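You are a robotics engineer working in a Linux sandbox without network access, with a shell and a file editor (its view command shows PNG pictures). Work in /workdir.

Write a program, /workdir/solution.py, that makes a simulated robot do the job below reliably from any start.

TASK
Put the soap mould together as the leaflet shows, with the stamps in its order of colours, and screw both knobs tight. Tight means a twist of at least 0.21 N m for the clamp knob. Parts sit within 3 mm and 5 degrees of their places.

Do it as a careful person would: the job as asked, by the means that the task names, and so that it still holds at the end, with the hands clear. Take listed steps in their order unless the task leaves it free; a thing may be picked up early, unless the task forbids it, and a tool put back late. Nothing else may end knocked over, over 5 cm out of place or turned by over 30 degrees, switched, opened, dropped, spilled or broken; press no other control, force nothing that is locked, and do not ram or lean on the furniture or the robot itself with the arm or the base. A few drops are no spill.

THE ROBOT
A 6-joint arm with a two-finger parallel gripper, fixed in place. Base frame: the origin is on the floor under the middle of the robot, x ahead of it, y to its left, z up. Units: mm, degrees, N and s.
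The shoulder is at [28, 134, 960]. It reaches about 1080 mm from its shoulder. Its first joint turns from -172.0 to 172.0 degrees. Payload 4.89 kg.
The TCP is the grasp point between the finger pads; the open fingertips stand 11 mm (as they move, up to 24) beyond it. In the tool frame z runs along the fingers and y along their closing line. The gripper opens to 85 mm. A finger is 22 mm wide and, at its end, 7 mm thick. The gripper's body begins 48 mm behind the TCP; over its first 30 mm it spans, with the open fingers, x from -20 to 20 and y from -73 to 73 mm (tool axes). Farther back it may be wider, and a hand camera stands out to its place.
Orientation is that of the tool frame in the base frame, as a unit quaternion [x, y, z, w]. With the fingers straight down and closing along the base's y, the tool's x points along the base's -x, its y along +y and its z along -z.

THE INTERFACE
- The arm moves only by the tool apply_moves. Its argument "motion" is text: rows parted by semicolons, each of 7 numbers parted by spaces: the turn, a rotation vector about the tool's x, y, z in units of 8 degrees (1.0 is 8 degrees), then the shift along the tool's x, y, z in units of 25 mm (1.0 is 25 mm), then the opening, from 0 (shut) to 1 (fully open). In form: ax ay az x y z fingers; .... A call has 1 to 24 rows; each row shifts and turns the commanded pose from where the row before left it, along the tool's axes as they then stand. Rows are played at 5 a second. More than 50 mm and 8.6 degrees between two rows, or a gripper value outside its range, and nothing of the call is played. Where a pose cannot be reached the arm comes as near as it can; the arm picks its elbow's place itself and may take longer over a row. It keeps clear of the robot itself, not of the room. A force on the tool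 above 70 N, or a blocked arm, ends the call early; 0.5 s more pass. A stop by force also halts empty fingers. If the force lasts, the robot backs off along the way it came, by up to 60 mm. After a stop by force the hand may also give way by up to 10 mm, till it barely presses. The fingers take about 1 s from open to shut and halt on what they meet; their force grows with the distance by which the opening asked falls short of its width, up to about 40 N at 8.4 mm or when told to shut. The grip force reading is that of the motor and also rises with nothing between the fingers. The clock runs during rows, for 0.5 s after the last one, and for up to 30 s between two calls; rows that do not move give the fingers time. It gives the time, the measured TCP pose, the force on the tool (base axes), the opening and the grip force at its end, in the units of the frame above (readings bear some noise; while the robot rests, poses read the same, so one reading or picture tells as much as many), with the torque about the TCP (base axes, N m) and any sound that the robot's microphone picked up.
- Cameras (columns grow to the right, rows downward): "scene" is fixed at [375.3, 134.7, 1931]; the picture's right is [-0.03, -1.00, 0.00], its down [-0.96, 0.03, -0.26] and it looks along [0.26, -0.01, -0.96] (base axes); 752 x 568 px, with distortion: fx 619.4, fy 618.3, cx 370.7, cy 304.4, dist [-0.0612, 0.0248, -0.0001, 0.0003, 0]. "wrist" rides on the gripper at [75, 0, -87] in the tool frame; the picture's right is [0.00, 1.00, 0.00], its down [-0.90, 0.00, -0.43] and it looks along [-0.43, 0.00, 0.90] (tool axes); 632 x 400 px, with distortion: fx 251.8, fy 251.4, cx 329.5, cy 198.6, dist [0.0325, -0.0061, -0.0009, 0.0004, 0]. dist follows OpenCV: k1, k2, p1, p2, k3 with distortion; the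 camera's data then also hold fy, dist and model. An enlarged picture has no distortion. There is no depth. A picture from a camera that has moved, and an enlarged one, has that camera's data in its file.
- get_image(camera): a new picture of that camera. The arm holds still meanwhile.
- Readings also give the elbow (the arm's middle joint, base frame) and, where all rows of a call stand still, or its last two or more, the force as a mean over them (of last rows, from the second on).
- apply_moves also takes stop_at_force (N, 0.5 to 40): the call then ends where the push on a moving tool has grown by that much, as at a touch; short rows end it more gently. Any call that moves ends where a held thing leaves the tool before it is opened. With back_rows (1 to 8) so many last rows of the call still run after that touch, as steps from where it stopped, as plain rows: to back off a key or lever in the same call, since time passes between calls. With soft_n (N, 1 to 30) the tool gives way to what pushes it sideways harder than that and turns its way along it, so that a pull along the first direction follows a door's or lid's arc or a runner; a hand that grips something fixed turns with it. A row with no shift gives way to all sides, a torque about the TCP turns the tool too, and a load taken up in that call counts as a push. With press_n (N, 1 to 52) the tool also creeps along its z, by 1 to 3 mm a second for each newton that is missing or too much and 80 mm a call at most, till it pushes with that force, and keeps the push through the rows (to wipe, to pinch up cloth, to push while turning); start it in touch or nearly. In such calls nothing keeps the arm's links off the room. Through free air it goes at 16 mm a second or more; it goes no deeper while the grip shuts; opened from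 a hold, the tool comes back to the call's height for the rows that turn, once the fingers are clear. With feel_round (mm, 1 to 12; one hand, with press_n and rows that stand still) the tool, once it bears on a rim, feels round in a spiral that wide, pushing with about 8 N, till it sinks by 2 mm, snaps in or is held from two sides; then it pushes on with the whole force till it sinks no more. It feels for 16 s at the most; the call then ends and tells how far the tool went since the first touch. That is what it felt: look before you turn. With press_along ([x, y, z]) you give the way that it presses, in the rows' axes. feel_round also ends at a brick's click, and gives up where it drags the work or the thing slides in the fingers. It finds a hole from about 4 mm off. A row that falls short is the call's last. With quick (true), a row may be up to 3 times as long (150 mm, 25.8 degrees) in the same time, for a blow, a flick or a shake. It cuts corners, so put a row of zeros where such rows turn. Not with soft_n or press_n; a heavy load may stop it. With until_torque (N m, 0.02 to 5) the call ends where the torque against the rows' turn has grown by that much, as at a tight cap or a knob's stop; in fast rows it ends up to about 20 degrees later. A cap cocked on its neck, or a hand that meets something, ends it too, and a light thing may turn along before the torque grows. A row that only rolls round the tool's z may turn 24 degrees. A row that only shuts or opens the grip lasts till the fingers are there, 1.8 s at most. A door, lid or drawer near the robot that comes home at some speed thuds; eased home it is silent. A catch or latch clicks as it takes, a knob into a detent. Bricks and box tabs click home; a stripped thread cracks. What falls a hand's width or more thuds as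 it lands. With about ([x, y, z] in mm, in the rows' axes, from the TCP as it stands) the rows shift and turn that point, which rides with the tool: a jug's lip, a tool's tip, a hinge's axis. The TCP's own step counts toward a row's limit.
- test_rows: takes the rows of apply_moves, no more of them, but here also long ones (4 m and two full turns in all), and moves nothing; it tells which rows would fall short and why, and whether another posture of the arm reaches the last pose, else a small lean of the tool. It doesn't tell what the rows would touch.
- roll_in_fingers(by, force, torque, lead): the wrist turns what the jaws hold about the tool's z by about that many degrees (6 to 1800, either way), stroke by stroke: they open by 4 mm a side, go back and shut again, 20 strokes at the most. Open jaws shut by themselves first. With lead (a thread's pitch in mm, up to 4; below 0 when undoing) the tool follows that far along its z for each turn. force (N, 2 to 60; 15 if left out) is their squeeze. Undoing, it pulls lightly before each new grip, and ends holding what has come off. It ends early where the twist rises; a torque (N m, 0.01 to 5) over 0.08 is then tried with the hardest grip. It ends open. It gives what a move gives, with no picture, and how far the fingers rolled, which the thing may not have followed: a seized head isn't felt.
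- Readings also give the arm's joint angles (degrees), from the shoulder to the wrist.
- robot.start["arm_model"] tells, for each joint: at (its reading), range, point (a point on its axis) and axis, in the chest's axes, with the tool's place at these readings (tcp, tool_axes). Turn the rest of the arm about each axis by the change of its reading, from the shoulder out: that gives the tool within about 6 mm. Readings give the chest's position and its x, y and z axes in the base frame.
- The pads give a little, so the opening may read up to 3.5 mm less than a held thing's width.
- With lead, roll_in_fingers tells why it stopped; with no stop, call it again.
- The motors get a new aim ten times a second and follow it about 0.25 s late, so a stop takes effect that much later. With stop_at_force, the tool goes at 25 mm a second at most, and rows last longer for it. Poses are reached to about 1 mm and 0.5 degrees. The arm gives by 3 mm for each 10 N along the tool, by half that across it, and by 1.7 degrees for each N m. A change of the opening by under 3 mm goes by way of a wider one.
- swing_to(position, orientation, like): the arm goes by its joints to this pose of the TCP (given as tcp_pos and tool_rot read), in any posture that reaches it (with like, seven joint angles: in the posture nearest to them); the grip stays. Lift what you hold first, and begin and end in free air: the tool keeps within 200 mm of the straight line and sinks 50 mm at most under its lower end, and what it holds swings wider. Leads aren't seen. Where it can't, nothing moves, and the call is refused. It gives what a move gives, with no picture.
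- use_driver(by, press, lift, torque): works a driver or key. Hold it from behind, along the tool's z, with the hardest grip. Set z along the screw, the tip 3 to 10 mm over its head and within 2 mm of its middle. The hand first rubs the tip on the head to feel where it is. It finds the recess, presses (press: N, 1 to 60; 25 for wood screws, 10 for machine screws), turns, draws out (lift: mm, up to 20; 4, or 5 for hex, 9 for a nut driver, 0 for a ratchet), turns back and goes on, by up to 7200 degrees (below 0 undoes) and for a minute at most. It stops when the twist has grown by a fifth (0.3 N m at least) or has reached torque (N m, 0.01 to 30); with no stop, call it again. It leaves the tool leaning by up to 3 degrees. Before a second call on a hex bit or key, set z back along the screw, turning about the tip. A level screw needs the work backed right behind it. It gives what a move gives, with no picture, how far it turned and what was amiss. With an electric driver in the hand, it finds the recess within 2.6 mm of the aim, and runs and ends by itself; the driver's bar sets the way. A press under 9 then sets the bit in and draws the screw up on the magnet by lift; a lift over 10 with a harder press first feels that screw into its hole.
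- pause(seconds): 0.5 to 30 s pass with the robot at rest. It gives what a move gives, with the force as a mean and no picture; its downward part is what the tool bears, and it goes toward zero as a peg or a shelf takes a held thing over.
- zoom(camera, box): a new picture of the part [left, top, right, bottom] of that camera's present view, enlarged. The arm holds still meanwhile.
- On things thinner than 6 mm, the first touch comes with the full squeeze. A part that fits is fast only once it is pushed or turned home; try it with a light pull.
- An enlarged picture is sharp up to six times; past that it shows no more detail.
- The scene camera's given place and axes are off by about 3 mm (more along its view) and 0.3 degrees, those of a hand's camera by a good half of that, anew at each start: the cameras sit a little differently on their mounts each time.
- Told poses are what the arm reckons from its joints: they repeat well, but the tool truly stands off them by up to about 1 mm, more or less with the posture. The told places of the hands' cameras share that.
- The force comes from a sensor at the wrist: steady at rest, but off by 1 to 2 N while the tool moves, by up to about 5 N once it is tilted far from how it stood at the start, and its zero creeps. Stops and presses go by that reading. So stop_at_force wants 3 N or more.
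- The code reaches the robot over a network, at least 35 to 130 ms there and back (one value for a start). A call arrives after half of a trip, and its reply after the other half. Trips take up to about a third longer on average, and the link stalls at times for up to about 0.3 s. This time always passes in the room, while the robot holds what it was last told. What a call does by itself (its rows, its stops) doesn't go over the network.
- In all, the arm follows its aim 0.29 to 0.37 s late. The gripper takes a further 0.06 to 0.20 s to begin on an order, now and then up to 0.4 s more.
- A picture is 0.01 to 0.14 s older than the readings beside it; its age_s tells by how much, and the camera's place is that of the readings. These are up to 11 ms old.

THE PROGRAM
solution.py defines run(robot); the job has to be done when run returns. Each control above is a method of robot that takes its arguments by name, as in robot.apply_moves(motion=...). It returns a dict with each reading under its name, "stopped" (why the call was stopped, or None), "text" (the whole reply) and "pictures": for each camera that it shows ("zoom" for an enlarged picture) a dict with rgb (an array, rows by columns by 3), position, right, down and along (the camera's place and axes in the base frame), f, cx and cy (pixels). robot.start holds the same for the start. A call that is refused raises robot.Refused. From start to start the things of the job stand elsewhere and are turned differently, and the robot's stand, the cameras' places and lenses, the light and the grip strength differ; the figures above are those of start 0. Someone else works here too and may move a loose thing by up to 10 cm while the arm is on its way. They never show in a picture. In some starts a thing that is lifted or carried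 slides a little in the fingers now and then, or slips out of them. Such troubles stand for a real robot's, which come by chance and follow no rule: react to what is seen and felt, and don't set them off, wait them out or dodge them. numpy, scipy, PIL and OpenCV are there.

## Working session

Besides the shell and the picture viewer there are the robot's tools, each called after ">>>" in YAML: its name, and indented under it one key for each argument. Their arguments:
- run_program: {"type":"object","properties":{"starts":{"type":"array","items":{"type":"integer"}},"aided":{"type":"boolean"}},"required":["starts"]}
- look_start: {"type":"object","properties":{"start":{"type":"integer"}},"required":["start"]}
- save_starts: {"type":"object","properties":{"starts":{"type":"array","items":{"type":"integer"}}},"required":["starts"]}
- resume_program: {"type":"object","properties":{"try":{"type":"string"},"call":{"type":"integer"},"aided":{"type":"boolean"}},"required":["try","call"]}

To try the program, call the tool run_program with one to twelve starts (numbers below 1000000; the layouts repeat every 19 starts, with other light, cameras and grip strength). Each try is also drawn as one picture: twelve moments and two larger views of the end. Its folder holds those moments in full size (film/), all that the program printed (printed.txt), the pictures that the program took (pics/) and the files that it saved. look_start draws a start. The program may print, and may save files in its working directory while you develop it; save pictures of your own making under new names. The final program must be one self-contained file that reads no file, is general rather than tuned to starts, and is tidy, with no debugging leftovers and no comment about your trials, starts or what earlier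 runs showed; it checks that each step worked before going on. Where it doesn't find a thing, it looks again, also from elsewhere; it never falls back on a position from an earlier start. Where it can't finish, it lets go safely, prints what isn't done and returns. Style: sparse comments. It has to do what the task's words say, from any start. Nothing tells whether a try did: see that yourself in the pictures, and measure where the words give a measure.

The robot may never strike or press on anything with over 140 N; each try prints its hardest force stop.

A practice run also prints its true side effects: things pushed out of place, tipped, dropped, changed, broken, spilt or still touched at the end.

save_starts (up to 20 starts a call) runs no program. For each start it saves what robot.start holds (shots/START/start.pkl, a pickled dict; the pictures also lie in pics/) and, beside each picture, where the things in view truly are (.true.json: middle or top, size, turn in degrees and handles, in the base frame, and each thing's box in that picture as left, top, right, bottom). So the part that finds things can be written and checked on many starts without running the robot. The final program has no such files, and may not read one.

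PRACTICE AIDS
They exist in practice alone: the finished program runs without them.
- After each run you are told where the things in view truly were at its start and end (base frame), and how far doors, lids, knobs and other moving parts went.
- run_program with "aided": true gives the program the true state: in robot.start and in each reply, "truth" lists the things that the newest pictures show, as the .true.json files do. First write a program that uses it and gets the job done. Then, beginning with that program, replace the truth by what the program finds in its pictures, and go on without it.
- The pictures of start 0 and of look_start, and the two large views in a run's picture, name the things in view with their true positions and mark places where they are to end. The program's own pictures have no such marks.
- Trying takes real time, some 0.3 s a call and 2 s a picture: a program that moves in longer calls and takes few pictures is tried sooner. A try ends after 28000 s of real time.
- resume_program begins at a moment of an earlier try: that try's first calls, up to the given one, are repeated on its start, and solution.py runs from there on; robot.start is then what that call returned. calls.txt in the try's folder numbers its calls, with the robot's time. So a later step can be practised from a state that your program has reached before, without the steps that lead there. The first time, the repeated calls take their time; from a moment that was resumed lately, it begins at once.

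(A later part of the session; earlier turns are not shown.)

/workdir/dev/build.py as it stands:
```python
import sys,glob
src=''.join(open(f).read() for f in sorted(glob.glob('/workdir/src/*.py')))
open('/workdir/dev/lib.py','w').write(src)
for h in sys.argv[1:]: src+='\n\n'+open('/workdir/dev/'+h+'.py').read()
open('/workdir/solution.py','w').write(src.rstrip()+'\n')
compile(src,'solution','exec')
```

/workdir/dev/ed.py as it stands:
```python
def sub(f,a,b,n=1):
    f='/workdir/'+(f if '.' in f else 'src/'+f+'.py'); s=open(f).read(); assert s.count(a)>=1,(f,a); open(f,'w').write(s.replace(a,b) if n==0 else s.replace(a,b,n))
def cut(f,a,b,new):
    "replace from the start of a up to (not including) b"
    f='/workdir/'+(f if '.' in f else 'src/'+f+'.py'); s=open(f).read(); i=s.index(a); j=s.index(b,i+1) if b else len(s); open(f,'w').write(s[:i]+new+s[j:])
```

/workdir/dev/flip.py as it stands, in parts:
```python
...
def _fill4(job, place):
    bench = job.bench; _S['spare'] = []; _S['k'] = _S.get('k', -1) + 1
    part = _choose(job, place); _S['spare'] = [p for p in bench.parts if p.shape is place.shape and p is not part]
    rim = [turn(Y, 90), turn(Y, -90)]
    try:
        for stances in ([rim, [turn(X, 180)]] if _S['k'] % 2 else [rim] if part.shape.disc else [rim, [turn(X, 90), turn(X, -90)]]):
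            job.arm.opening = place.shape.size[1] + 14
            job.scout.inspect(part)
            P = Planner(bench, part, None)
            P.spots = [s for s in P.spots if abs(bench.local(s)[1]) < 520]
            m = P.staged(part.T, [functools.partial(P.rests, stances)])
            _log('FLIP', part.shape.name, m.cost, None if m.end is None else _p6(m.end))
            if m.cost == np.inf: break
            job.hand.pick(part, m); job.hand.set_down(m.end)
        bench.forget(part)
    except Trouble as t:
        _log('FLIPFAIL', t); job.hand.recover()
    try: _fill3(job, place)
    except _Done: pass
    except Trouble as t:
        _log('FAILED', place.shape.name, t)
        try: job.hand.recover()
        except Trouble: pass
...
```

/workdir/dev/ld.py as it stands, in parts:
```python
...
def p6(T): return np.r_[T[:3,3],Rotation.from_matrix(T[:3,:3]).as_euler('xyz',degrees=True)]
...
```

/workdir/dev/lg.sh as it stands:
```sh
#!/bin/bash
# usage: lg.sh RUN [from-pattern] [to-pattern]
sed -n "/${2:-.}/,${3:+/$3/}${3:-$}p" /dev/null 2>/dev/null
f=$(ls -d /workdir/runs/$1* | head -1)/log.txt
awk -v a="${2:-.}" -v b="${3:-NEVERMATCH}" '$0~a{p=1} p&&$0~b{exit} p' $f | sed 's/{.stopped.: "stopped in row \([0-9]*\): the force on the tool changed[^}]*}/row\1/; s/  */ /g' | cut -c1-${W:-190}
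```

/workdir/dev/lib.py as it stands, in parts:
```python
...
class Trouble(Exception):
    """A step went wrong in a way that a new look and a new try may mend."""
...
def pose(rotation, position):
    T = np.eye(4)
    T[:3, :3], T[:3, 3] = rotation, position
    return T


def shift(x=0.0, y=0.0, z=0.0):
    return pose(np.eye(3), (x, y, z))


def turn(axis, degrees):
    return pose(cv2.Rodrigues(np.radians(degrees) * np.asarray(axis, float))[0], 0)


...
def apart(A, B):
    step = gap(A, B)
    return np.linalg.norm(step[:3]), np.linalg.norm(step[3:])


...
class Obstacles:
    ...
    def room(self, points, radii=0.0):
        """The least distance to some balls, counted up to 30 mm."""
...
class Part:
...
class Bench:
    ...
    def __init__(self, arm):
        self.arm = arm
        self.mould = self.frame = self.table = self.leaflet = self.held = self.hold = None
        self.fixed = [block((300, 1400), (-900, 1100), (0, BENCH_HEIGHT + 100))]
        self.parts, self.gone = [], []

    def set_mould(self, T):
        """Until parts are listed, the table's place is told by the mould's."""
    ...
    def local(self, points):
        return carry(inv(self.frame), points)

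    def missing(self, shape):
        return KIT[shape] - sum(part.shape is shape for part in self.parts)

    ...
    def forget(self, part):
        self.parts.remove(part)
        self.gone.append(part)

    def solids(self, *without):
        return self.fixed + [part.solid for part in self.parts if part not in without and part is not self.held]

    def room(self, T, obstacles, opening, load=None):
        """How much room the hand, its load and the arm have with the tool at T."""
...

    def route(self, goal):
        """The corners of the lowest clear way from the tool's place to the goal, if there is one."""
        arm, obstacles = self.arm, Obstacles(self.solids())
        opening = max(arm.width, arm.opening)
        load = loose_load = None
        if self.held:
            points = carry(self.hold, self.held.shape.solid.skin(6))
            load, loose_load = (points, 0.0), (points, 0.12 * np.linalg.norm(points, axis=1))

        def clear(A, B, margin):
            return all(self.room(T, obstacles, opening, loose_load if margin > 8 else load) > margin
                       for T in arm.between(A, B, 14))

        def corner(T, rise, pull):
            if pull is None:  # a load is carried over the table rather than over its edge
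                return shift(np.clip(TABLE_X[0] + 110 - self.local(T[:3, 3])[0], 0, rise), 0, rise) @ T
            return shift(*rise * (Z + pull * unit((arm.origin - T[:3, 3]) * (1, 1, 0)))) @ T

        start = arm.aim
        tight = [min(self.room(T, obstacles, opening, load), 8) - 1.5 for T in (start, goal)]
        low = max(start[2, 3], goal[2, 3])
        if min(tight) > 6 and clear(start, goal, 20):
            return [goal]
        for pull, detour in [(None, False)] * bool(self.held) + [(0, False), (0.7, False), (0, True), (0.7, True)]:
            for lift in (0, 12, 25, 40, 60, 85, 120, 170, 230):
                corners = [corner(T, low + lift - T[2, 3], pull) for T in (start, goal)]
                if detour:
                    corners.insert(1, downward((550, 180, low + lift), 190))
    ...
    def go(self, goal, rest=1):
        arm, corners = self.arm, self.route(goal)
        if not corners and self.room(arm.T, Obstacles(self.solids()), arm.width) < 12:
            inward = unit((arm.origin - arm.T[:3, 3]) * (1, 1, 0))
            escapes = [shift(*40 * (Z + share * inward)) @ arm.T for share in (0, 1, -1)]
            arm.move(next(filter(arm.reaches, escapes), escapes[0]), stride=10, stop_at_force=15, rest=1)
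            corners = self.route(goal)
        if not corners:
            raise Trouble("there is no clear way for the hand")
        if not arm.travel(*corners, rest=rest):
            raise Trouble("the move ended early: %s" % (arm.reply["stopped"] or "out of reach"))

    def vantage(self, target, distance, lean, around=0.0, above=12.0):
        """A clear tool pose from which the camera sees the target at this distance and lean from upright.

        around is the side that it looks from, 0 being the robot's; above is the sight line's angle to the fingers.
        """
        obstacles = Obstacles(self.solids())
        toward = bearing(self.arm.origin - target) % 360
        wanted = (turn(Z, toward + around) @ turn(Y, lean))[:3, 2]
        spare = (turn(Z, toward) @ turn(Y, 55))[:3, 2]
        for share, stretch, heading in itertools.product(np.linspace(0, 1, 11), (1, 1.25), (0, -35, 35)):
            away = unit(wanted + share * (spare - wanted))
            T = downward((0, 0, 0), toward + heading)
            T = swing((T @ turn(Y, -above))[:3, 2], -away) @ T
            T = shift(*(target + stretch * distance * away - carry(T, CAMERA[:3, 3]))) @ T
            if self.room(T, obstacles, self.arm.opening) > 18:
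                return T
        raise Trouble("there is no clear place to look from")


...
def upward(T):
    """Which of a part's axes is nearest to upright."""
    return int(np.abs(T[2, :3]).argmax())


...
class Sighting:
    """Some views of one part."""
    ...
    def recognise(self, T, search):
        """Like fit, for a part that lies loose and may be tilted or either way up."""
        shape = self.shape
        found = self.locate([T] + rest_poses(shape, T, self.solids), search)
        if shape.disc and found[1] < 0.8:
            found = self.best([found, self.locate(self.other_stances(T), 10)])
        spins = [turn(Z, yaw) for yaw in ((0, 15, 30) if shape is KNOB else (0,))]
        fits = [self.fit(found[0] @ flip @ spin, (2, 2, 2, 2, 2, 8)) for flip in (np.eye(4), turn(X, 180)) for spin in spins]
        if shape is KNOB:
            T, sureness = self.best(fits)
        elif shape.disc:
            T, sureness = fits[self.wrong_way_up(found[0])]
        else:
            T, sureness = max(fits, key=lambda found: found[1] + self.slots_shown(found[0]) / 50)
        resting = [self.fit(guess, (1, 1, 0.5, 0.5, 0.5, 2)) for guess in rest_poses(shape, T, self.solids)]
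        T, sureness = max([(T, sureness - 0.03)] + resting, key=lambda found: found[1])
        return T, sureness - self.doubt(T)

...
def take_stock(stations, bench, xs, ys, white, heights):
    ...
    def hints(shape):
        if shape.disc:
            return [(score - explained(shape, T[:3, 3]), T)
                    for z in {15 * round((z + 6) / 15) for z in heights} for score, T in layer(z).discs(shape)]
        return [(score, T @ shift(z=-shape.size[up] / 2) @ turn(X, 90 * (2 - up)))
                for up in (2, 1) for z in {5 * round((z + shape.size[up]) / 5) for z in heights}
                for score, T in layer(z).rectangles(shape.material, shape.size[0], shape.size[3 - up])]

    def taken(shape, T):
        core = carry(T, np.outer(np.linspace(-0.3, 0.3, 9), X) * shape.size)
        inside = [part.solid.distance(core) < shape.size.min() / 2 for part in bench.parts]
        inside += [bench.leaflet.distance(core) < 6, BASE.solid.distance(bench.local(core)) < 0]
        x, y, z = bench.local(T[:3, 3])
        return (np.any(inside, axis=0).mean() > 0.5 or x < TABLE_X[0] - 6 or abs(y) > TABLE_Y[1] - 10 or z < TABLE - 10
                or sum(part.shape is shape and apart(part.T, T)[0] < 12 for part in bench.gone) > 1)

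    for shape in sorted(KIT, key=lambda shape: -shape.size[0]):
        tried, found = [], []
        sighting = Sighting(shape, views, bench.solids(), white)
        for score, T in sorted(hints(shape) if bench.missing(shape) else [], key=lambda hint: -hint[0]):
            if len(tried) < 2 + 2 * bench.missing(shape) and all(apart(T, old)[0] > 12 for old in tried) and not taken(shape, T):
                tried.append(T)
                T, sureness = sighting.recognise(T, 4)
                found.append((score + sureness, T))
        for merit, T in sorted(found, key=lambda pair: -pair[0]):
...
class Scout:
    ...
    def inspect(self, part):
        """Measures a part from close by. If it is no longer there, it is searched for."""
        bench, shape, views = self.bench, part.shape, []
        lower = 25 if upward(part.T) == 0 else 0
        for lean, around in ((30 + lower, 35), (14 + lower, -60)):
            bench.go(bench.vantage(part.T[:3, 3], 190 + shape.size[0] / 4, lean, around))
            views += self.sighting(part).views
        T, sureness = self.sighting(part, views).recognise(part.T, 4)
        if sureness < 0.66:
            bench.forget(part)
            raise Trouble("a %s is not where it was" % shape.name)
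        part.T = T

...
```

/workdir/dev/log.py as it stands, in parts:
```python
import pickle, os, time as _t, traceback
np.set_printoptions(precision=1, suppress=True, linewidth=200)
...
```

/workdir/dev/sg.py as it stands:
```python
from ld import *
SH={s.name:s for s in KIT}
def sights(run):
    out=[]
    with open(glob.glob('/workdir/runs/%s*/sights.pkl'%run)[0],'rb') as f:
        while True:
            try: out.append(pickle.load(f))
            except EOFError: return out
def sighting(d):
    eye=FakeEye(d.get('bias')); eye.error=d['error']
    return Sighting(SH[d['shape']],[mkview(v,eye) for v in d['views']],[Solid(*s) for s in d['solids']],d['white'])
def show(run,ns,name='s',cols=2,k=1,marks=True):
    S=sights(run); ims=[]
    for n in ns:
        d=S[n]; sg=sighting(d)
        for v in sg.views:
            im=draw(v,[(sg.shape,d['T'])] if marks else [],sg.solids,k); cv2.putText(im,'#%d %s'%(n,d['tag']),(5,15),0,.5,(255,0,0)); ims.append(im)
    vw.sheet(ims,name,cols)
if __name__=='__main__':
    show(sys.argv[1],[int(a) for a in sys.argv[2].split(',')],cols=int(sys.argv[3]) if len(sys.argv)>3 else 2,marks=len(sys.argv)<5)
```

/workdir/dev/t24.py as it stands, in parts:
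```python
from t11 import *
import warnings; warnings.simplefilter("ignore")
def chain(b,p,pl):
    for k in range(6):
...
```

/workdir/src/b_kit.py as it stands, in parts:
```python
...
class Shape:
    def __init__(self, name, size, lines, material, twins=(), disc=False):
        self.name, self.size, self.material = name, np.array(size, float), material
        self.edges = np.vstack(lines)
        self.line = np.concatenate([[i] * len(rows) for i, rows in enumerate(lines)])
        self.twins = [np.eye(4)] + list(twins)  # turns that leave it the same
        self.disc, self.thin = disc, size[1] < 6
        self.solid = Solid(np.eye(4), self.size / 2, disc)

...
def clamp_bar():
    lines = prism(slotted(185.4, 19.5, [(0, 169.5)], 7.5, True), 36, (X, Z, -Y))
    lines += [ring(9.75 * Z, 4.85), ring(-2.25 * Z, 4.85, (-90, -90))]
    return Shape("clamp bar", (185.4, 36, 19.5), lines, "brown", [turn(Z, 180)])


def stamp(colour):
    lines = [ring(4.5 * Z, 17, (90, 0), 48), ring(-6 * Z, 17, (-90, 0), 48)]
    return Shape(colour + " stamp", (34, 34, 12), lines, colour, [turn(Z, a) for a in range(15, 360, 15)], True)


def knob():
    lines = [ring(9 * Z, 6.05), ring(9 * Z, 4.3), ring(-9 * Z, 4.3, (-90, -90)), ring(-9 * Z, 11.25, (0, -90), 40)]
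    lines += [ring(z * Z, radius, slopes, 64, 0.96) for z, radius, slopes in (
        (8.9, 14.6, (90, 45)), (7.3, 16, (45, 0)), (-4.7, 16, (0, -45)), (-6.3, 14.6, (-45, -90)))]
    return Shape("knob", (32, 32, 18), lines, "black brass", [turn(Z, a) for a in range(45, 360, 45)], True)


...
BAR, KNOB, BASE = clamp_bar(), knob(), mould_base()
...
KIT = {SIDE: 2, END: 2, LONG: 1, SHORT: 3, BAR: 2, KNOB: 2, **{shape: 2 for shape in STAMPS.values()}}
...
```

View /workdir/v/s.png

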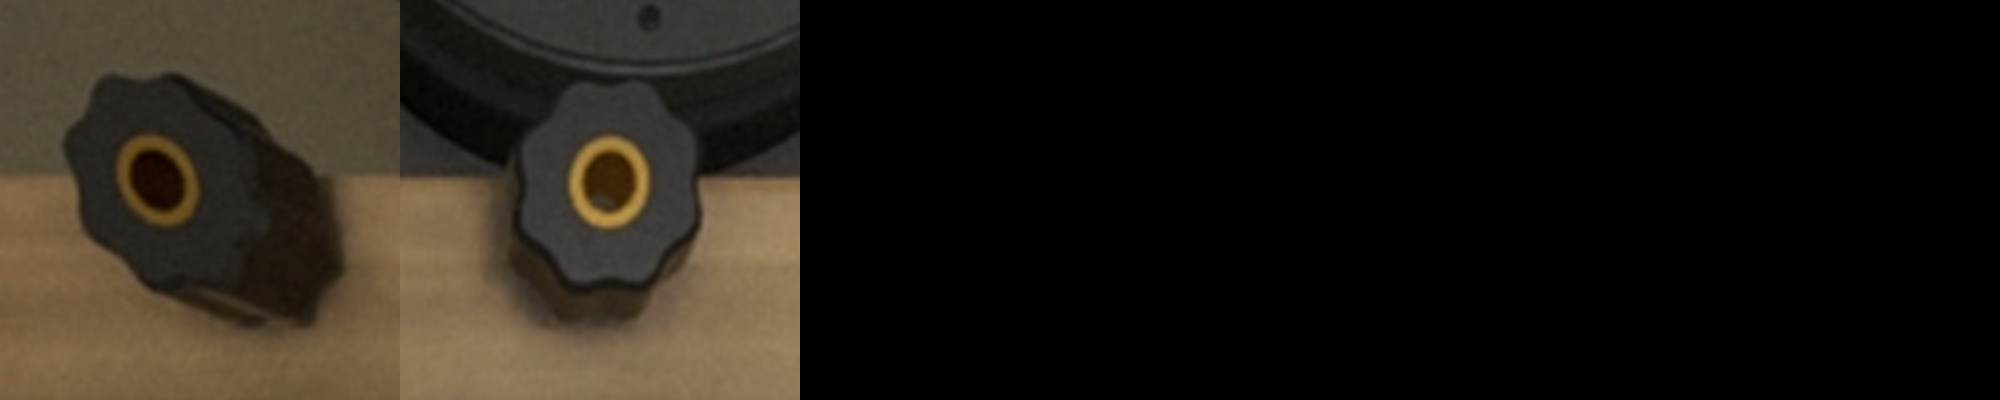

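```bash
cd /workdir; cat > /tmp/e1.py <<'E'
from ed import *
cut('f_find','    for shape in sorted(KIT, key=lambda shape: -shape.size[0]):',None,'''    def add(shape, T):
        if bench.missing(shape) and not taken(shape, T):
            bench.parts.append(Part(shape, T))

    for shape in sorted(KIT, key=lambda shape: -shape.size[0]):
        tried, found, tries = [], [], 16 if shape is KNOB else 2 + 2 * bench.missing(shape)
        sighting = Sighting(shape, views, bench.solids(), white)
        for score, T in sorted(hints(shape) if bench.missing(shape) else [], key=lambda hint: -hint[0]):
            fresh = all(apart(T, old)[0] > 12 for old in tried) and not taken(shape, T)
            if fresh and len(tried) < tries and bench.missing(shape):
                tried.append(T)
                T, sureness = sighting.recognise(T, 4)
                if shape.disc and sureness > 0.8:
                    add(shape, T)
                elif sureness > 0.5 * shape.disc:
                    found.append((score + sureness, T))
        for merit, T in sorted(found, key=lambda pair: -pair[0]):
            if merit > 1.05:
                add(shape, T)
''')
sub('e_bench','''        self.parts, self.gone = [], []
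''','''        self.parts, self.gone = [], []
        self.trail = []  # the last poses that the tool went to
''')
sub('e_bench','''    def route(self, goal):
        """The corners of the lowest clear way from the tool's place to the goal, if there is one."""''','''    def route(self, goal, start=None):
        """The corners of the lowest clear way to the goal, if there is one."""''')
sub('e_bench','''        start = arm.aim
        tight''','''        start = arm.aim if start is None else start
        tight''')
sub('e_bench','''        if not corners:
            raise Trouble("there is no clear way for the hand")
''','''        for via in self.trail:
            if not corners and self.room(via, Obstacles(self.solids()), arm.width) > 18:
                legs = self.route(via), self.route(goal, via)
                corners = all(legs) and legs[0] + legs[1]
        if not corners:
            raise Trouble("there is no clear way for the hand")
        self.trail = [goal] + self.trail[:5]
''')
sub('e_bench','''    def vantage(self, target, distance, lean, around=0.0, above=12.0):
        """A clear tool pose from which''','''    def vantages(self, target, distance, lean, around, above=12.0):
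        """Clear tool poses from which''')
sub('e_bench','''                return T
        raise Trouble("there is no clear place to look from")
''','''                yield T
''')
sub('h_job','''        lower = 25 if upward(part.T) == 0 else 0
        for lean, around in ((30 + lower, 35), (14 + lower, -60)):
            bench.go(bench.vantage(part.T[:3, 3], 190 + shape.size[0] / 4, lean, around))
            views += self.sighting(part).views
        T, sureness = self.sighting(part, views).recognise(part.T, 4)
''','''        lower = 25 if upward(part.T) == 0 or shape.disc and upward(part.T) == 1 else 0
        aside = np.random.uniform(-25, 25) * any(old.shape is shape for old in bench.gone)
        for lean, around in ((30 + lower, 35 + aside), (14 + lower, aside - 60)):
            spots = list(itertools.islice(bench.vantages(part.T[:3, 3], 190 + shape.size[0] / 4, lean, around), 8))
            if spots:
                bench.go(next(filter(bench.route, spots), spots[0]))
                views += self.sighting(part).views
        T, sureness = self.sighting(part, views).recognise(part.T, 4) if views else (None, 0)
''')
E
./py /tmp/e1.py; python dev/build.py log flip r; ./py dev/t28.py | grep -v discs;  W=135 dev/lg.sh 036_start222 'FLIP clamp' | grep -v 'shut\|row[0-9]\|hold#' | awk '!/stock#/ || $NF>0.6' | head -60
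```

```text
   hint [-201.  232.    0.] -> [-202.  231.   -1. -180.   90.   45.] 0.92
   hint [-276. -421.   15.] -> [-277. -417.   16.    2.    6.   -0.] 0.05
   hint [-284. -425.    0.] -> [-280. -425.   -5.    1.  -71.   -0.] 0.28
   hint [-278.  -52.   15.] -> [-282.  -50.   15.   -3.    5.   12.] 0.09
   hint [-90. 401.   0.] -> [ -80.  390.   -2.   88.   60. -155.] 0.37
   hint [-266. -419.   45.] -> [-267. -415.   45.    0.    7.   -0.] 0.1
   hint [-90. 406. -15.] -> [-100.  416.   -2.  155.   85.   73.] 0.51
   hint [-272. -356.  -15.] -> [-272. -357.  -18.    0.   -0.    1.] 0.85
added [('pink stamp', array([-202.,  231.,   -1., -180.,   90.,   45.])), ('knob', array([-272., -357.,  -18.,    0.,   -0.,    1.]))]
[-272. -357.  -18.    1.   -0.    1.] 0.7226201052120961
 947 1081.9 FLIP clamp bar 6.020014571650174 [ 70. -400. 74.7 -0. -90. 0. ]
 950 1089.5 pick#166 [-0.3 0.1 -0.2 0. 0.1 0. ] 0.94
 969 1116.6 inspect#169 clamp bar [ 69.8 -400. 75.5 79.6 -90. -79.7] [0.2 0.2 0.1] 0.94
 969 1116.6 FLIP clamp bar 6.242155212993545 [-140. -340. 0. -90. 0. 135.]
 973 1123.0 pick#170 [-0.1 0. 0.3 0. 0. 0. ] 0.87
 981 1134.8 TROUBLE the fingers did not close on the clamp bar
 981 1134.8 FLIPFAIL the fingers did not close on the clamp bar
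 984 1139.3 PLACE 18 clamp bar
 988 1148.1 inspect#171 clamp bar [ 73. -400. 75.3 19.6 -89.9 -20.2] [-0.1 0. -3.5] 0.95
 988 1148.1 plan stage c6.0 play 14 tool [ 47.6 -399.7 82.1 180. 52.9 179.3] -> [-135.2 -344.8 17.1 180. -37. 135. ]
 991 1153.9 pick#172 [-0.2 0.2 -0.3 -0. 0.1 0. ] 0.87
1015 1187.2 inspect#175 clamp bar [-140.3 -339.7 -7.7 -0. 0. 135.1] [-0. -0.1 -0.1] 0.98
1015 1187.2 plan final c0.0 play 14 tool [-140.3 -339.7 15.7 180. 0. 135.1] -> [ 0. 139. 65.6 -180. -0. -180. ]
1018 1189.8 pick#176 [-0.3 0.1 0. 0. 0. 0. ] 0.95
1026 1198.6 RECOVERED clamp bar up 1.0
1037 1218.1 inspect#179 clamp bar [-140.2 -340.4 -7.3 -0.1 0. 90. ] [-0. 0.3 0.1] 0.98
1042 1224.0 inspect#180 clamp bar [ 1.1 -493.7 -12. -1.6 -2.7 140.8] [ 0.1 -0.1 -0.2] 0.98
1042 1224.0 FLIP clamp bar 6.30853006342871 [ 70. -400. 74.7 45. -90. 0. ]
1045 1229.4 pick#181 [ 0.2 0.1 0.2 0.1 -0.1 0. ] 0.94
1068 1267.5 inspect#184 clamp bar [ 69.7 -401. 75.6 101.2 -90. -54.6] [-0. -0.1 0.1] 0.93
1068 1267.5 FLIP clamp bar 6.978130908851162 [130. 500. -17.2 180. 0. 180. ]
1071 1274.1 pick#185 [-0.1 0.1 -0.3 -0. -0.1 -0.1] 0.94
1092 1308.3 PLACE 19 clamp bar
1107 1314.3 stock#188 clamp bar [128.7 498.9 -23.5 0.3 0.1 0.2] 0.87
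1107 1314.3 stock#192 knob [-83.4 280.7 17.3 52.2 -0.1 -1.8] 0.61
1107 1314.3 stock#195 knob [-62.5 321.7 19.5 60.2 -6.7 2.5] 0.66
1111 1332.6 inspect#196 clamp bar [129.7 498.9 -24.3 -0.2 0.1 0.2] [ 1. -0. -0.8] 0.87
1111 1332.6 plan stage c7.2 play 14 tool [ 123.1 499. 1.1 -179.8 36.9 -179.7] -> [ 5.2 -545.2 8.1 -180. 37. 135. ]
1114 1339.1 pick#197 [-0.2 0.1 -0.1 0. -0.2 -0.1] 0.88
1138 1378.3 inspect#200 clamp bar [ 9.4 -550.1 -16.7 179.9 0.2 135. ] [0.1 0.1 3. ] 0.98
1138 1378.3 plan stage c14.1 play 14 tool [ 4.6 -545.3 8.6 179.9 37.2 134.9] -> [ -67.9 -417.9 81.4 180. -53. 45. ]
1141 1410.4 pick#201 [0. 0.3 0.1 0. 0.1 0. ] 0.95
1163 1446.4 inspect#204 clamp bar [ -49.3 -400.6 75.3 97.1 90. 142. ] [ 0.1 -0.7 -0. ] 0.94
1163 1446.4 plan stage c7.7 play 14 tool [ -31.4 -382.7 82. 179.9 -53. -135. ] -> [ 5.2 -545.2 8.1 -180. 37. 135. ]
1166 1452.4 pick#205 [-0.2 0.3 0.3 -0. -0.1 -0. ] 0.96
1193 1492.4 inspect#208 clamp bar [ 10.4 -550.4 -16.5 -0.1 0. 134.8] [-0.2 0.1 -0.5] 0.97
1193 1492.4 plan final c1.8 play 14 tool [ 10.4 -550.4 6.9 179.9 0. 134.8] -> [ 0. -139. 65.7 -180. -0. -180. ]
1196 1496.1 pick#209 [ 0.2 0. 0.3 0. 0.1 -0.1] 0.95
1204 1505.1 RECOVERED clamp bar up 1.0
1216 1522.6 inspect#212 clamp bar [ 9.9 -550. -16.6 0.1 -0.1 0.1] [-0.2 0.1 -0.3] 0.98
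```

```bash
cd /workdir; cat > /tmp/e1.py <<'E'
from ed import *
sub('b_kit','twins=(), disc=False):\n        self.name','twins=(), disc=False, waist=0.0):\n        self.name')
sub('b_kit','''        self.disc, self.thin = disc''','''        self.flip = shift(z=2 * waist) @ turn(X, 180)  # the turn that leaves it nearly the same, but upside down
        self.disc, self.thin = disc''')
sub('b_kit','"brown", [turn(Z, 180)])','"brown", [turn(Z, 180)], waist=3.75)')
sub('b_kit','range(15, 360, 15)], True)','range(15, 360, 15)], True, -0.75)')
sub('b_kit','range(45, 360, 45)], True)','range(45, 360, 45)], True, 1.3)')
sub('f_find','for flip in (np.eye(4), turn(X, 180)) for spin','for flip in (np.eye(4), shape.flip) for spin')
sub('dev/flip.py','        bench.forget(part)\n','        if part.shape.disc or upward(part.T): bench.forget(part)\n')
sub('dev/flip.py','''P.spots = [s for s in P.spots if abs(bench.local(s)[1]) < 520]''','''P.spots = [s for s in P.spots if abs(bench.local(s)[1]) < 520 and bench.local(s)[0] < 100]''')
sub('dev/log.py','import pickle, os,','import warnings; warnings.simplefilter("ignore")\nimport pickle, os,')
E
./py /tmp/e1.py; python dev/build.py log flip r; ./py - <<'E'
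from sg import *
S=sights('036_start222')
for n in (50,54,96,100,114,118,188,196,200,208):
    d=S[n]; T,s=sighting(d).recognise(d['T0'],4); print(n,d['shape'],p6(T).round(),round(s,2))
S=sights('036_start221')
for n in (35,44):
    d=S[n]; T,s=sighting(d).recognise(d['T0'],4); print(n,d['shape'],p6(T).round(),round(s,2))
E
```

```text
50 knob [ 705.  -45.  763. -130.   90.   95.] 0.92
54 knob [ 706.  -46.  758. -180.    0.   -0.] 0.92
96 knob [ 706.  -46.  758. -180.    0.   -0.] 0.9
100 knob [ 705.  -46.  758. -180.   -0.    0.] 0.89
114 knob [ 705.  -46.  757. -180.   -0.    0.] 0.9
118 knob [ 707.  -45.  758. -180.   -0.   -0.] 0.89
188 clamp bar [ 794.  674.  750. -180.    0.    0.] 0.99
196 clamp bar [ 794.  674.  750. -180.   -0.   -0.] 0.96
200 clamp bar [ 675. -375.  750.  180.    0.  135.] 0.98
208 clamp bar [ 676. -376.  750.   -0.    0.  135.] 0.97
35 knob [456. -32. 758.  -0.  -0.  35.] 0.92
44 knob [456. -32. 758.   0.  -0.  35.] 0.93
```

>>> run_program:
  starts: [221,222,223,225,226,227]

```text
start 221: the program ran to its end; ended at 1231 s after 781 calls; force stops 0; side effects: none; picture: runs/037_start221/film.png
truly, at the start (base frame, mm): mould side middle [517.0, 175.0, 771.0], turned -90.0 degrees; mould end middle [605.0, 390.0, 769.0], turned 0.0 degrees; clamp bar middle [665.0, -175.0, 759.0], turned -90.0 degrees; mould side middle [465.0, 175.0, 771.0], turned -90.0 degrees; mould end middle [605.0, 434.0, 769.0], turned 0.0 degrees; clamp bar middle [669.0, -253.0, 759.0], turned -94.0 degrees; long divider middle [605.0, 477.0, 769.0], turned 0.0 degrees; short divider middle [605.0, 516.0, 769.0], turned 0.0 degrees; short divider middle [605.0, 555.0, 769.0], turned 0.0 degrees; short divider middle [605.0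, 594.0, 769.0], turned 0.0 degrees; flower stamp middle [665.0, -113.0, 755.0], turned 77.0 degrees; star stamp middle [439.0, -329.0, 746.0], turned -148.0 degrees; ring stamp middle [584.0, -328.0, 746.0], turned -40.0 degrees; pearl stamp middle [790.0, -77.0, 753.0], turned -119.0 degrees; ring stamp middle [422.0, 162.0, 754.0], turned -169.0 degrees; pearl stamp middle [653.0, -36.0, 755.0], turned 167.0 degrees
truly, at the end (base frame, mm): mould side middle [517.0, 175.0, 771.0], turned -90.0 degrees; mould end middle [605.0, 390.0, 769.0], turned 0.0 degrees; clamp bar middle [526.0, -405.0, 750.0], turned 90.0 degrees; mould side middle [465.0, 175.0, 771.0], turned -90.0 degrees; mould end middle [605.0, 434.0, 769.0], turned 0.0 degrees; clamp bar middle [737.0, -256.0, 754.0], turned -45.0 degrees; long divider middle [605.0, 477.0, 769.0], turned 0.0 degrees; short divider middle [605.0, 516.0, 769.0], turned 0.0 degrees; short divider middle [605.0, 555.0, 769.0], turned 0.0 degrees; short divider middle [605.0, 594.0, 769.0], turned 0.0 degrees; flower stamp middle [665.0, -113.0, 755.0], turned 77.0 degrees; star stamp middle [439.0, -329.0, 746.0], turned -148.0 degrees; ring stamp middle [584.0, -328.0, 746.0], turned -40.0 degrees; ring stamp middle [421.0, 163.0, 754.0], turned -169.0 degrees; pearl stamp middle [653.0, -36.0, 755.0], turned 167.0 degrees; flower stamp middle [464.0, -196.0, 755.0], turned -9.0 degrees
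a pink stamp is not where it was; trying again
The mould is together and both knobs are tight.

start 222: the program ran to its end; ended at 1192 s after 800 calls; force stops 0; side effects: none; picture: runs/037_start222/film.png
truly, at the start (base frame, mm): mould side middle [517.0, 175.0, 771.0], turned -90.0 degrees; mould end middle [497.0, 567.0, 769.0], turned -97.0 degrees; clamp bar middle [665.0, -175.0, 759.0], turned -90.0 degrees; mould side middle [465.0, 175.0, 771.0], turned -90.0 degrees; mould end middle [605.0, 434.0, 769.0], turned 0.0 degrees; clamp bar middle [666.0, -319.0, 755.0], turned -129.0 degrees; long divider middle [605.0, 477.0, 769.0], turned 0.0 degrees; short divider middle [605.0, 516.0, 769.0], turned 0.0 degrees; short divider middle [605.0, 555.0, 769.0], turned 0.0 degrees; short divider middle [605.0, 594.0, 769.0], turned 0.0 degrees; flower stamp middle [446.0, -256.0, 755.0], turned 50.0 degrees; star stamp middle [474.0, -78.0, 755.0], turned 141.0 degrees; ring stamp middle [617.0, -118.0, 755.0], turned -15.0 degrees; pearl stamp middle [568.0, -25.0, 755.0], turned 83.0 degrees; ring stamp middle [720.0, -122.0, 755.0], turned -24.0 degrees; pearl stamp middle [418.0, -47.0, 753.0], turned 179.0 degrees
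truly, at the end (base frame, mm): mould side middle [517.0, 175.0, 771.0], turned -90.0 degrees; mould end middle [497.0, 567.0, 769.0], turned -97.0 degrees; clamp bar middle [525.0, -165.0, 759.0], turned 0.0 degrees; mould side middle [465.0, 175.0, 771.0], turned -90.0 degrees; mould end middle [605.0, 434.0, 769.0], turned 0.0 degrees; clamp bar middle [676.0, -376.0, 750.0], turned 90.0 degrees; long divider middle [605.0, 477.0, 769.0], turned 0.0 degrees; short divider middle [605.0, 516.0, 769.0], turned 0.0 degrees; short divider middle [605.0, 555.0, 769.0], turned 0.0 degrees; short divider middle [605.0, 594.0, 769.0], turned 0.0 degrees; flower stamp middle [446.0, -256.0, 755.0], turned 50.0 degrees; star stamp middle [465.0, 405.0, 755.0], turned 65.0 degrees; ring stamp middle [617.0, -118.0, 755.0], turned -15.0 degrees; pearl stamp middle [568.0, -25.0, 755.0], turned 83.0 degrees; ring stamp middle [720.0, -122.0, 755.0], turned -24.0 degrees; pearl stamp middle [418.0, -47.0, 753.0], turned 179.0 degrees
a clamp bar is not where it was; trying again
a clamp bar is not where it was; trying again
The mould is together and both knobs are tight.

start 223: the program ran to its end; ended at 1432 s after 942 calls; force stops 0; side effects: none; picture: runs/037_start223/film.png
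truly, at the start (base frame, mm): mould side middle [559.0, 85.0, 762.0], turned -88.0 degrees; mould end middle [664.0, 290.0, 769.0], turned 95.0 degrees; clamp bar middle [940.0, -86.0, 755.0], turned -93.0 degrees; mould side middle [615.0, 225.0, 771.0], turned -90.0 degrees; mould end middle [714.0, 772.0, 760.0], turned -87.0 degrees; clamp bar middle [815.0, -191.0, 759.0], turned -90.0 degrees; long divider middle [755.0, 527.0, 769.0], turned 0.0 degrees; short divider middle [755.0, 566.0, 769.0], turned 0.0 degrees; short divider middle [755.0, 605.0, 769.0], turned 0.0 degrees; short divider middle [755.0, 644.0, 769.0], turned 0.0 degrees; flower stamp middle [925.0, 22.0, 755.0], turned -4.0 degrees; star stamp middle [761.0, -325.0, 746.0], turned 12.0 degrees; ring stamp middle [659.0, -276.0, 746.0], turned 147.0 degrees; pearl stamp middle [828.0, 5.0, 755.0], turned 82.0 degrees; ring stamp middle [665.0, 154.0, 755.0], turned 168.0 degrees; pearl stamp middle [629.0, 28.0, 755.0], turned 41.0 degrees
truly, at the end (base frame, mm): mould side middle [559.0, 85.0, 762.0], turned -88.0 degrees; mould end middle [664.0, 290.0, 769.0], turned 95.0 degrees; clamp bar middle [825.0, -265.0, 750.0], turned -90.0 degrees; mould side middle [615.0, 225.0, 771.0], turned -90.0 degrees; mould end middle [714.0, 772.0, 760.0], turned -87.0 degrees; clamp bar middle [885.0, -115.0, 759.0], turned 0.0 degrees; long divider middle [755.0, 527.0, 769.0], turned 0.0 degrees; short divider middle [755.0, 566.0, 769.0], turned 0.0 degrees; short divider middle [755.0, 605.0, 769.0], turned 0.0 degrees; short divider middle [755.0, 644.0, 769.0], turned 0.0 degrees; flower stamp middle [615.0, -354.0, 746.0], turned 125.0 degrees; star stamp middle [761.0, -325.0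, 746.0], turned 12.0 degrees; ring stamp middle [659.0, -276.0, 746.0], turned 147.0 degrees; pearl stamp middle [828.0, 5.0, 755.0], turned 82.0 degrees; ring stamp middle [665.0, 154.0, 755.0], turned 168.0 degrees; pearl stamp middle [629.0, 28.0, 755.0], turned 41.0 degrees
a yellow stamp is not where it was; trying again
a yellow stamp is not where it was; trying again
a clamp bar is not where it was; trying again
no clamp bar is to be seen; trying again
no clamp bar is to be seen; trying again
a clamp bar is not where it was; trying again
The mould is together and both knobs are tight.

start 225: the program ran to its end; ended at 1079 s after 723 calls; force stops 0; side effects: none; picture: runs/037_start225/film.png
truly, at the start (base frame, mm): mould side middle [517.0, 275.0, 771.0], turned -90.0 degrees; mould end middle [733.0, 803.0, 760.0], turned -1.0 degrees; clamp bar middle [665.0, -75.0, 759.0], turned -90.0 degrees; mould side middle [452.0, 79.0, 771.0], turned -90.0 degrees; mould end middle [605.0, 534.0, 769.0], turned 0.0 degrees; clamp bar middle [636.0, -168.0, 755.0], turned -71.0 degrees; long divider middle [605.0, 577.0, 769.0], turned 0.0 degrees; short divider middle [605.0, 616.0, 769.0], turned 0.0 degrees; short divider middle [605.0, 655.0, 769.0], turned 0.0 degrees; short divider middle [605.0, 694.0, 769.0], turned 0.0 degrees; flower stamp middle [640.0, -9.0, 755.0], turned -90.0 degrees; star stamp middle [408.0, 23.0, 746.0], turned 80.0 degrees; ring stamp middle [565.0, -9.0, 755.0], turned -90.0 degrees; pearl stamp middle [495.0, -5.0, 755.0], turned -7.0 degrees; ring stamp middle [640.0, 57.0, 755.0], turned -90.0 degrees; pearl stamp middle [468.0, 281.0, 755.0], turned -85.0 degrees
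truly, at the end (base frame, mm): mould side middle [517.0, 275.0, 771.0], turned -90.0 degrees; mould end middle [733.0, 803.0, 760.0], turned -1.0 degrees; clamp bar middle [675.0, -35.0, 759.0], turned -45.0 degrees; mould side middle [452.0, 79.0, 771.0], turned -90.0 degrees; mould end middle [605.0, 534.0, 769.0], turned 0.0 degrees; clamp bar middle [675.0, -245.0, 750.0], turned -90.0 degrees; long divider middle [605.0, 577.0, 769.0], turned 0.0 degrees; short divider middle [605.0, 616.0, 769.0], turned 0.0 degrees; short divider middle [605.0, 655.0, 769.0], turned 0.0 degrees; short divider middle [605.0, 694.0, 769.0], turned 0.0 degrees; flower stamp middle [465.0, 505.0, 755.0], turned -145.0 degrees; star stamp middle [408.0, 23.0, 746.0], turned 80.0 degrees; ring stamp middle [565.0, -9.0, 755.0], turned -90.0 degrees; pearl stamp middle [495.0, -5.0, 755.0], turned -7.0 degrees; ring stamp middle [640.0, 57.0, 755.0], turned -90.0 degrees; pearl stamp middle [468.0, 281.0, 755.0], turned -85.0 degrees
The mould is together and both knobs are tight.

start 226: the program ran to its end; ended at 1151 s after 745 calls; force stops 0; side effects: none; picture: runs/037_start226/film.png
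truly, at the start (base frame, mm): mould side middle [667.0, 225.0, 771.0], turned -90.0 degrees; mould end middle [755.0, 440.0, 769.0], turned 0.0 degrees; clamp bar middle [815.0, -125.0, 759.0], turned -90.0 degrees; mould side middle [615.0, 225.0, 771.0], turned -90.0 degrees; mould end middle [740.0, 412.0, 769.0], turned 179.0 degrees; clamp bar middle [907.0, -224.0, 751.0], turned -60.0 degrees; long divider middle [755.0, 527.0, 769.0], turned 0.0 degrees; short divider middle [755.0, 566.0, 769.0], turned 0.0 degrees; short divider middle [755.0, 605.0, 769.0], turned 0.0 degrees; short divider middle [755.0, 644.0, 769.0], turned 0.0 degrees; flower stamp middle [760.0, -217.0, 755.0], turned -73.0 degrees; star stamp middle [789.0, -9.0, 755.0], turned -21.0 degrees; ring stamp middle [713.0, -330.0, 746.0], turned -144.0 degrees; pearl stamp middle [737.0, -64.0, 755.0], turned 12.0 degrees; ring stamp middle [919.0, -13.0, 755.0], turned -70.0 degrees; pearl stamp middle [569.0, -107.0, 753.0], turned 139.0 degrees
truly, at the end (base frame, mm): mould side middle [667.0, 225.0, 771.0], turned -90.0 degrees; mould end middle [755.0, 440.0, 769.0], turned 0.0 degrees; clamp bar middle [826.0, -145.0, 759.0], turned -90.0 degrees; mould side middle [615.0, 225.0, 771.0], turned -90.0 degrees; mould end middle [740.0, 412.0, 769.0], turned 179.0 degrees; clamp bar middle [885.0, -296.0, 750.0], turned -90.0 degrees; long divider middle [755.0, 527.0, 769.0], turned 0.0 degrees; short divider middle [755.0, 566.0, 769.0], turned 0.0 degrees; short divider middle [755.0, 605.0, 769.0], turned 0.0 degrees; short divider middle [755.0, 644.0, 769.0], turned 0.0 degrees; flower stamp middle [760.0, -217.0, 755.0], turned -73.0 degrees; star stamp middle [645.0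, -145.0, 755.0], turned -2.0 degrees; ring stamp middle [713.0, -330.0, 746.0], turned -144.0 degrees; pearl stamp middle [737.0, -64.0, 755.0], turned 12.0 degrees; ring stamp middle [919.0, -13.0, 755.0], turned -70.0 degrees; pearl stamp middle [569.0, -107.0, 753.0], turned 139.0 degrees
The mould is together and both knobs are tight.

start 227: the program ran to its end; ended at 1011 s after 662 calls; force stops 0; side effects: none; picture: runs/037_start227/film.png
truly, at the start (base frame, mm): mould side middle [617.0, 175.0, 771.0], turned -90.0 degrees; mould end middle [705.0, 390.0, 769.0], turned 0.0 degrees; clamp bar middle [902.0, -134.0, 755.0], turned 106.0 degrees; mould side middle [565.0, 175.0, 771.0], turned -90.0 degrees; mould end middle [705.0, 434.0, 769.0], turned 0.0 degrees; clamp bar middle [695.0, -313.0, 755.0], turned 25.0 degrees; long divider middle [705.0, 477.0, 769.0], turned 0.0 degrees; short divider middle [705.0, 516.0, 769.0], turned 0.0 degrees; short divider middle [705.0, 555.0, 769.0], turned 0.0 degrees; short divider middle [705.0, 594.0, 769.0], turned 0.0 degrees; flower stamp middle [764.0, -52.0, 755.0], turned -8.0 degrees; star stamp middle [548.0, -279.0, 754.0], turned -159.0 degrees; ring stamp middle [693.0, -174.0, 755.0], turned 71.0 degrees; pearl stamp middle [821.0, -261.0, 755.0], turned -77.0 degrees; ring stamp middle [829.0, -31.0, 755.0], turned -133.0 degrees; pearl stamp middle [689.0, -105.0, 755.0], turned 105.0 degrees
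truly, at the end (base frame, mm): mould side middle [617.0, 175.0, 771.0], turned -90.0 degrees; mould end middle [705.0, 390.0, 769.0], turned 0.0 degrees; clamp bar middle [926.0, -165.0, 750.0], turned -180.0 degrees; mould side middle [565.0, 175.0, 771.0], turned -90.0 degrees; mould end middle [705.0, 434.0, 769.0], turned 0.0 degrees; clamp bar middle [685.0, -316.0, 750.0], turned -90.0 degrees; long divider middle [705.0, 477.0, 769.0], turned 0.0 degrees; short divider middle [705.0, 516.0, 769.0], turned 0.0 degrees; short divider middle [705.0, 555.0, 769.0], turned 0.0 degrees; short divider middle [705.0, 594.0, 769.0], turned 0.0 degrees; flower stamp middle [595.0, -405.0, 746.0], turned 131.0 degrees; star stamp middle [548.0, -280.0, 754.0], turned -159.0 degrees; ring stamp middle [693.0, -174.0, 755.0], turned 71.0 degrees; pearl stamp middle [821.0, -261.0, 755.0], turned -77.0 degrees; ring stamp middle [829.0, -31.0, 755.0], turned -133.0 degrees; pearl stamp middle [689.0, -105.0, 755.0], turned 105.0 degrees
The mould is together and both knobs are tight.
```

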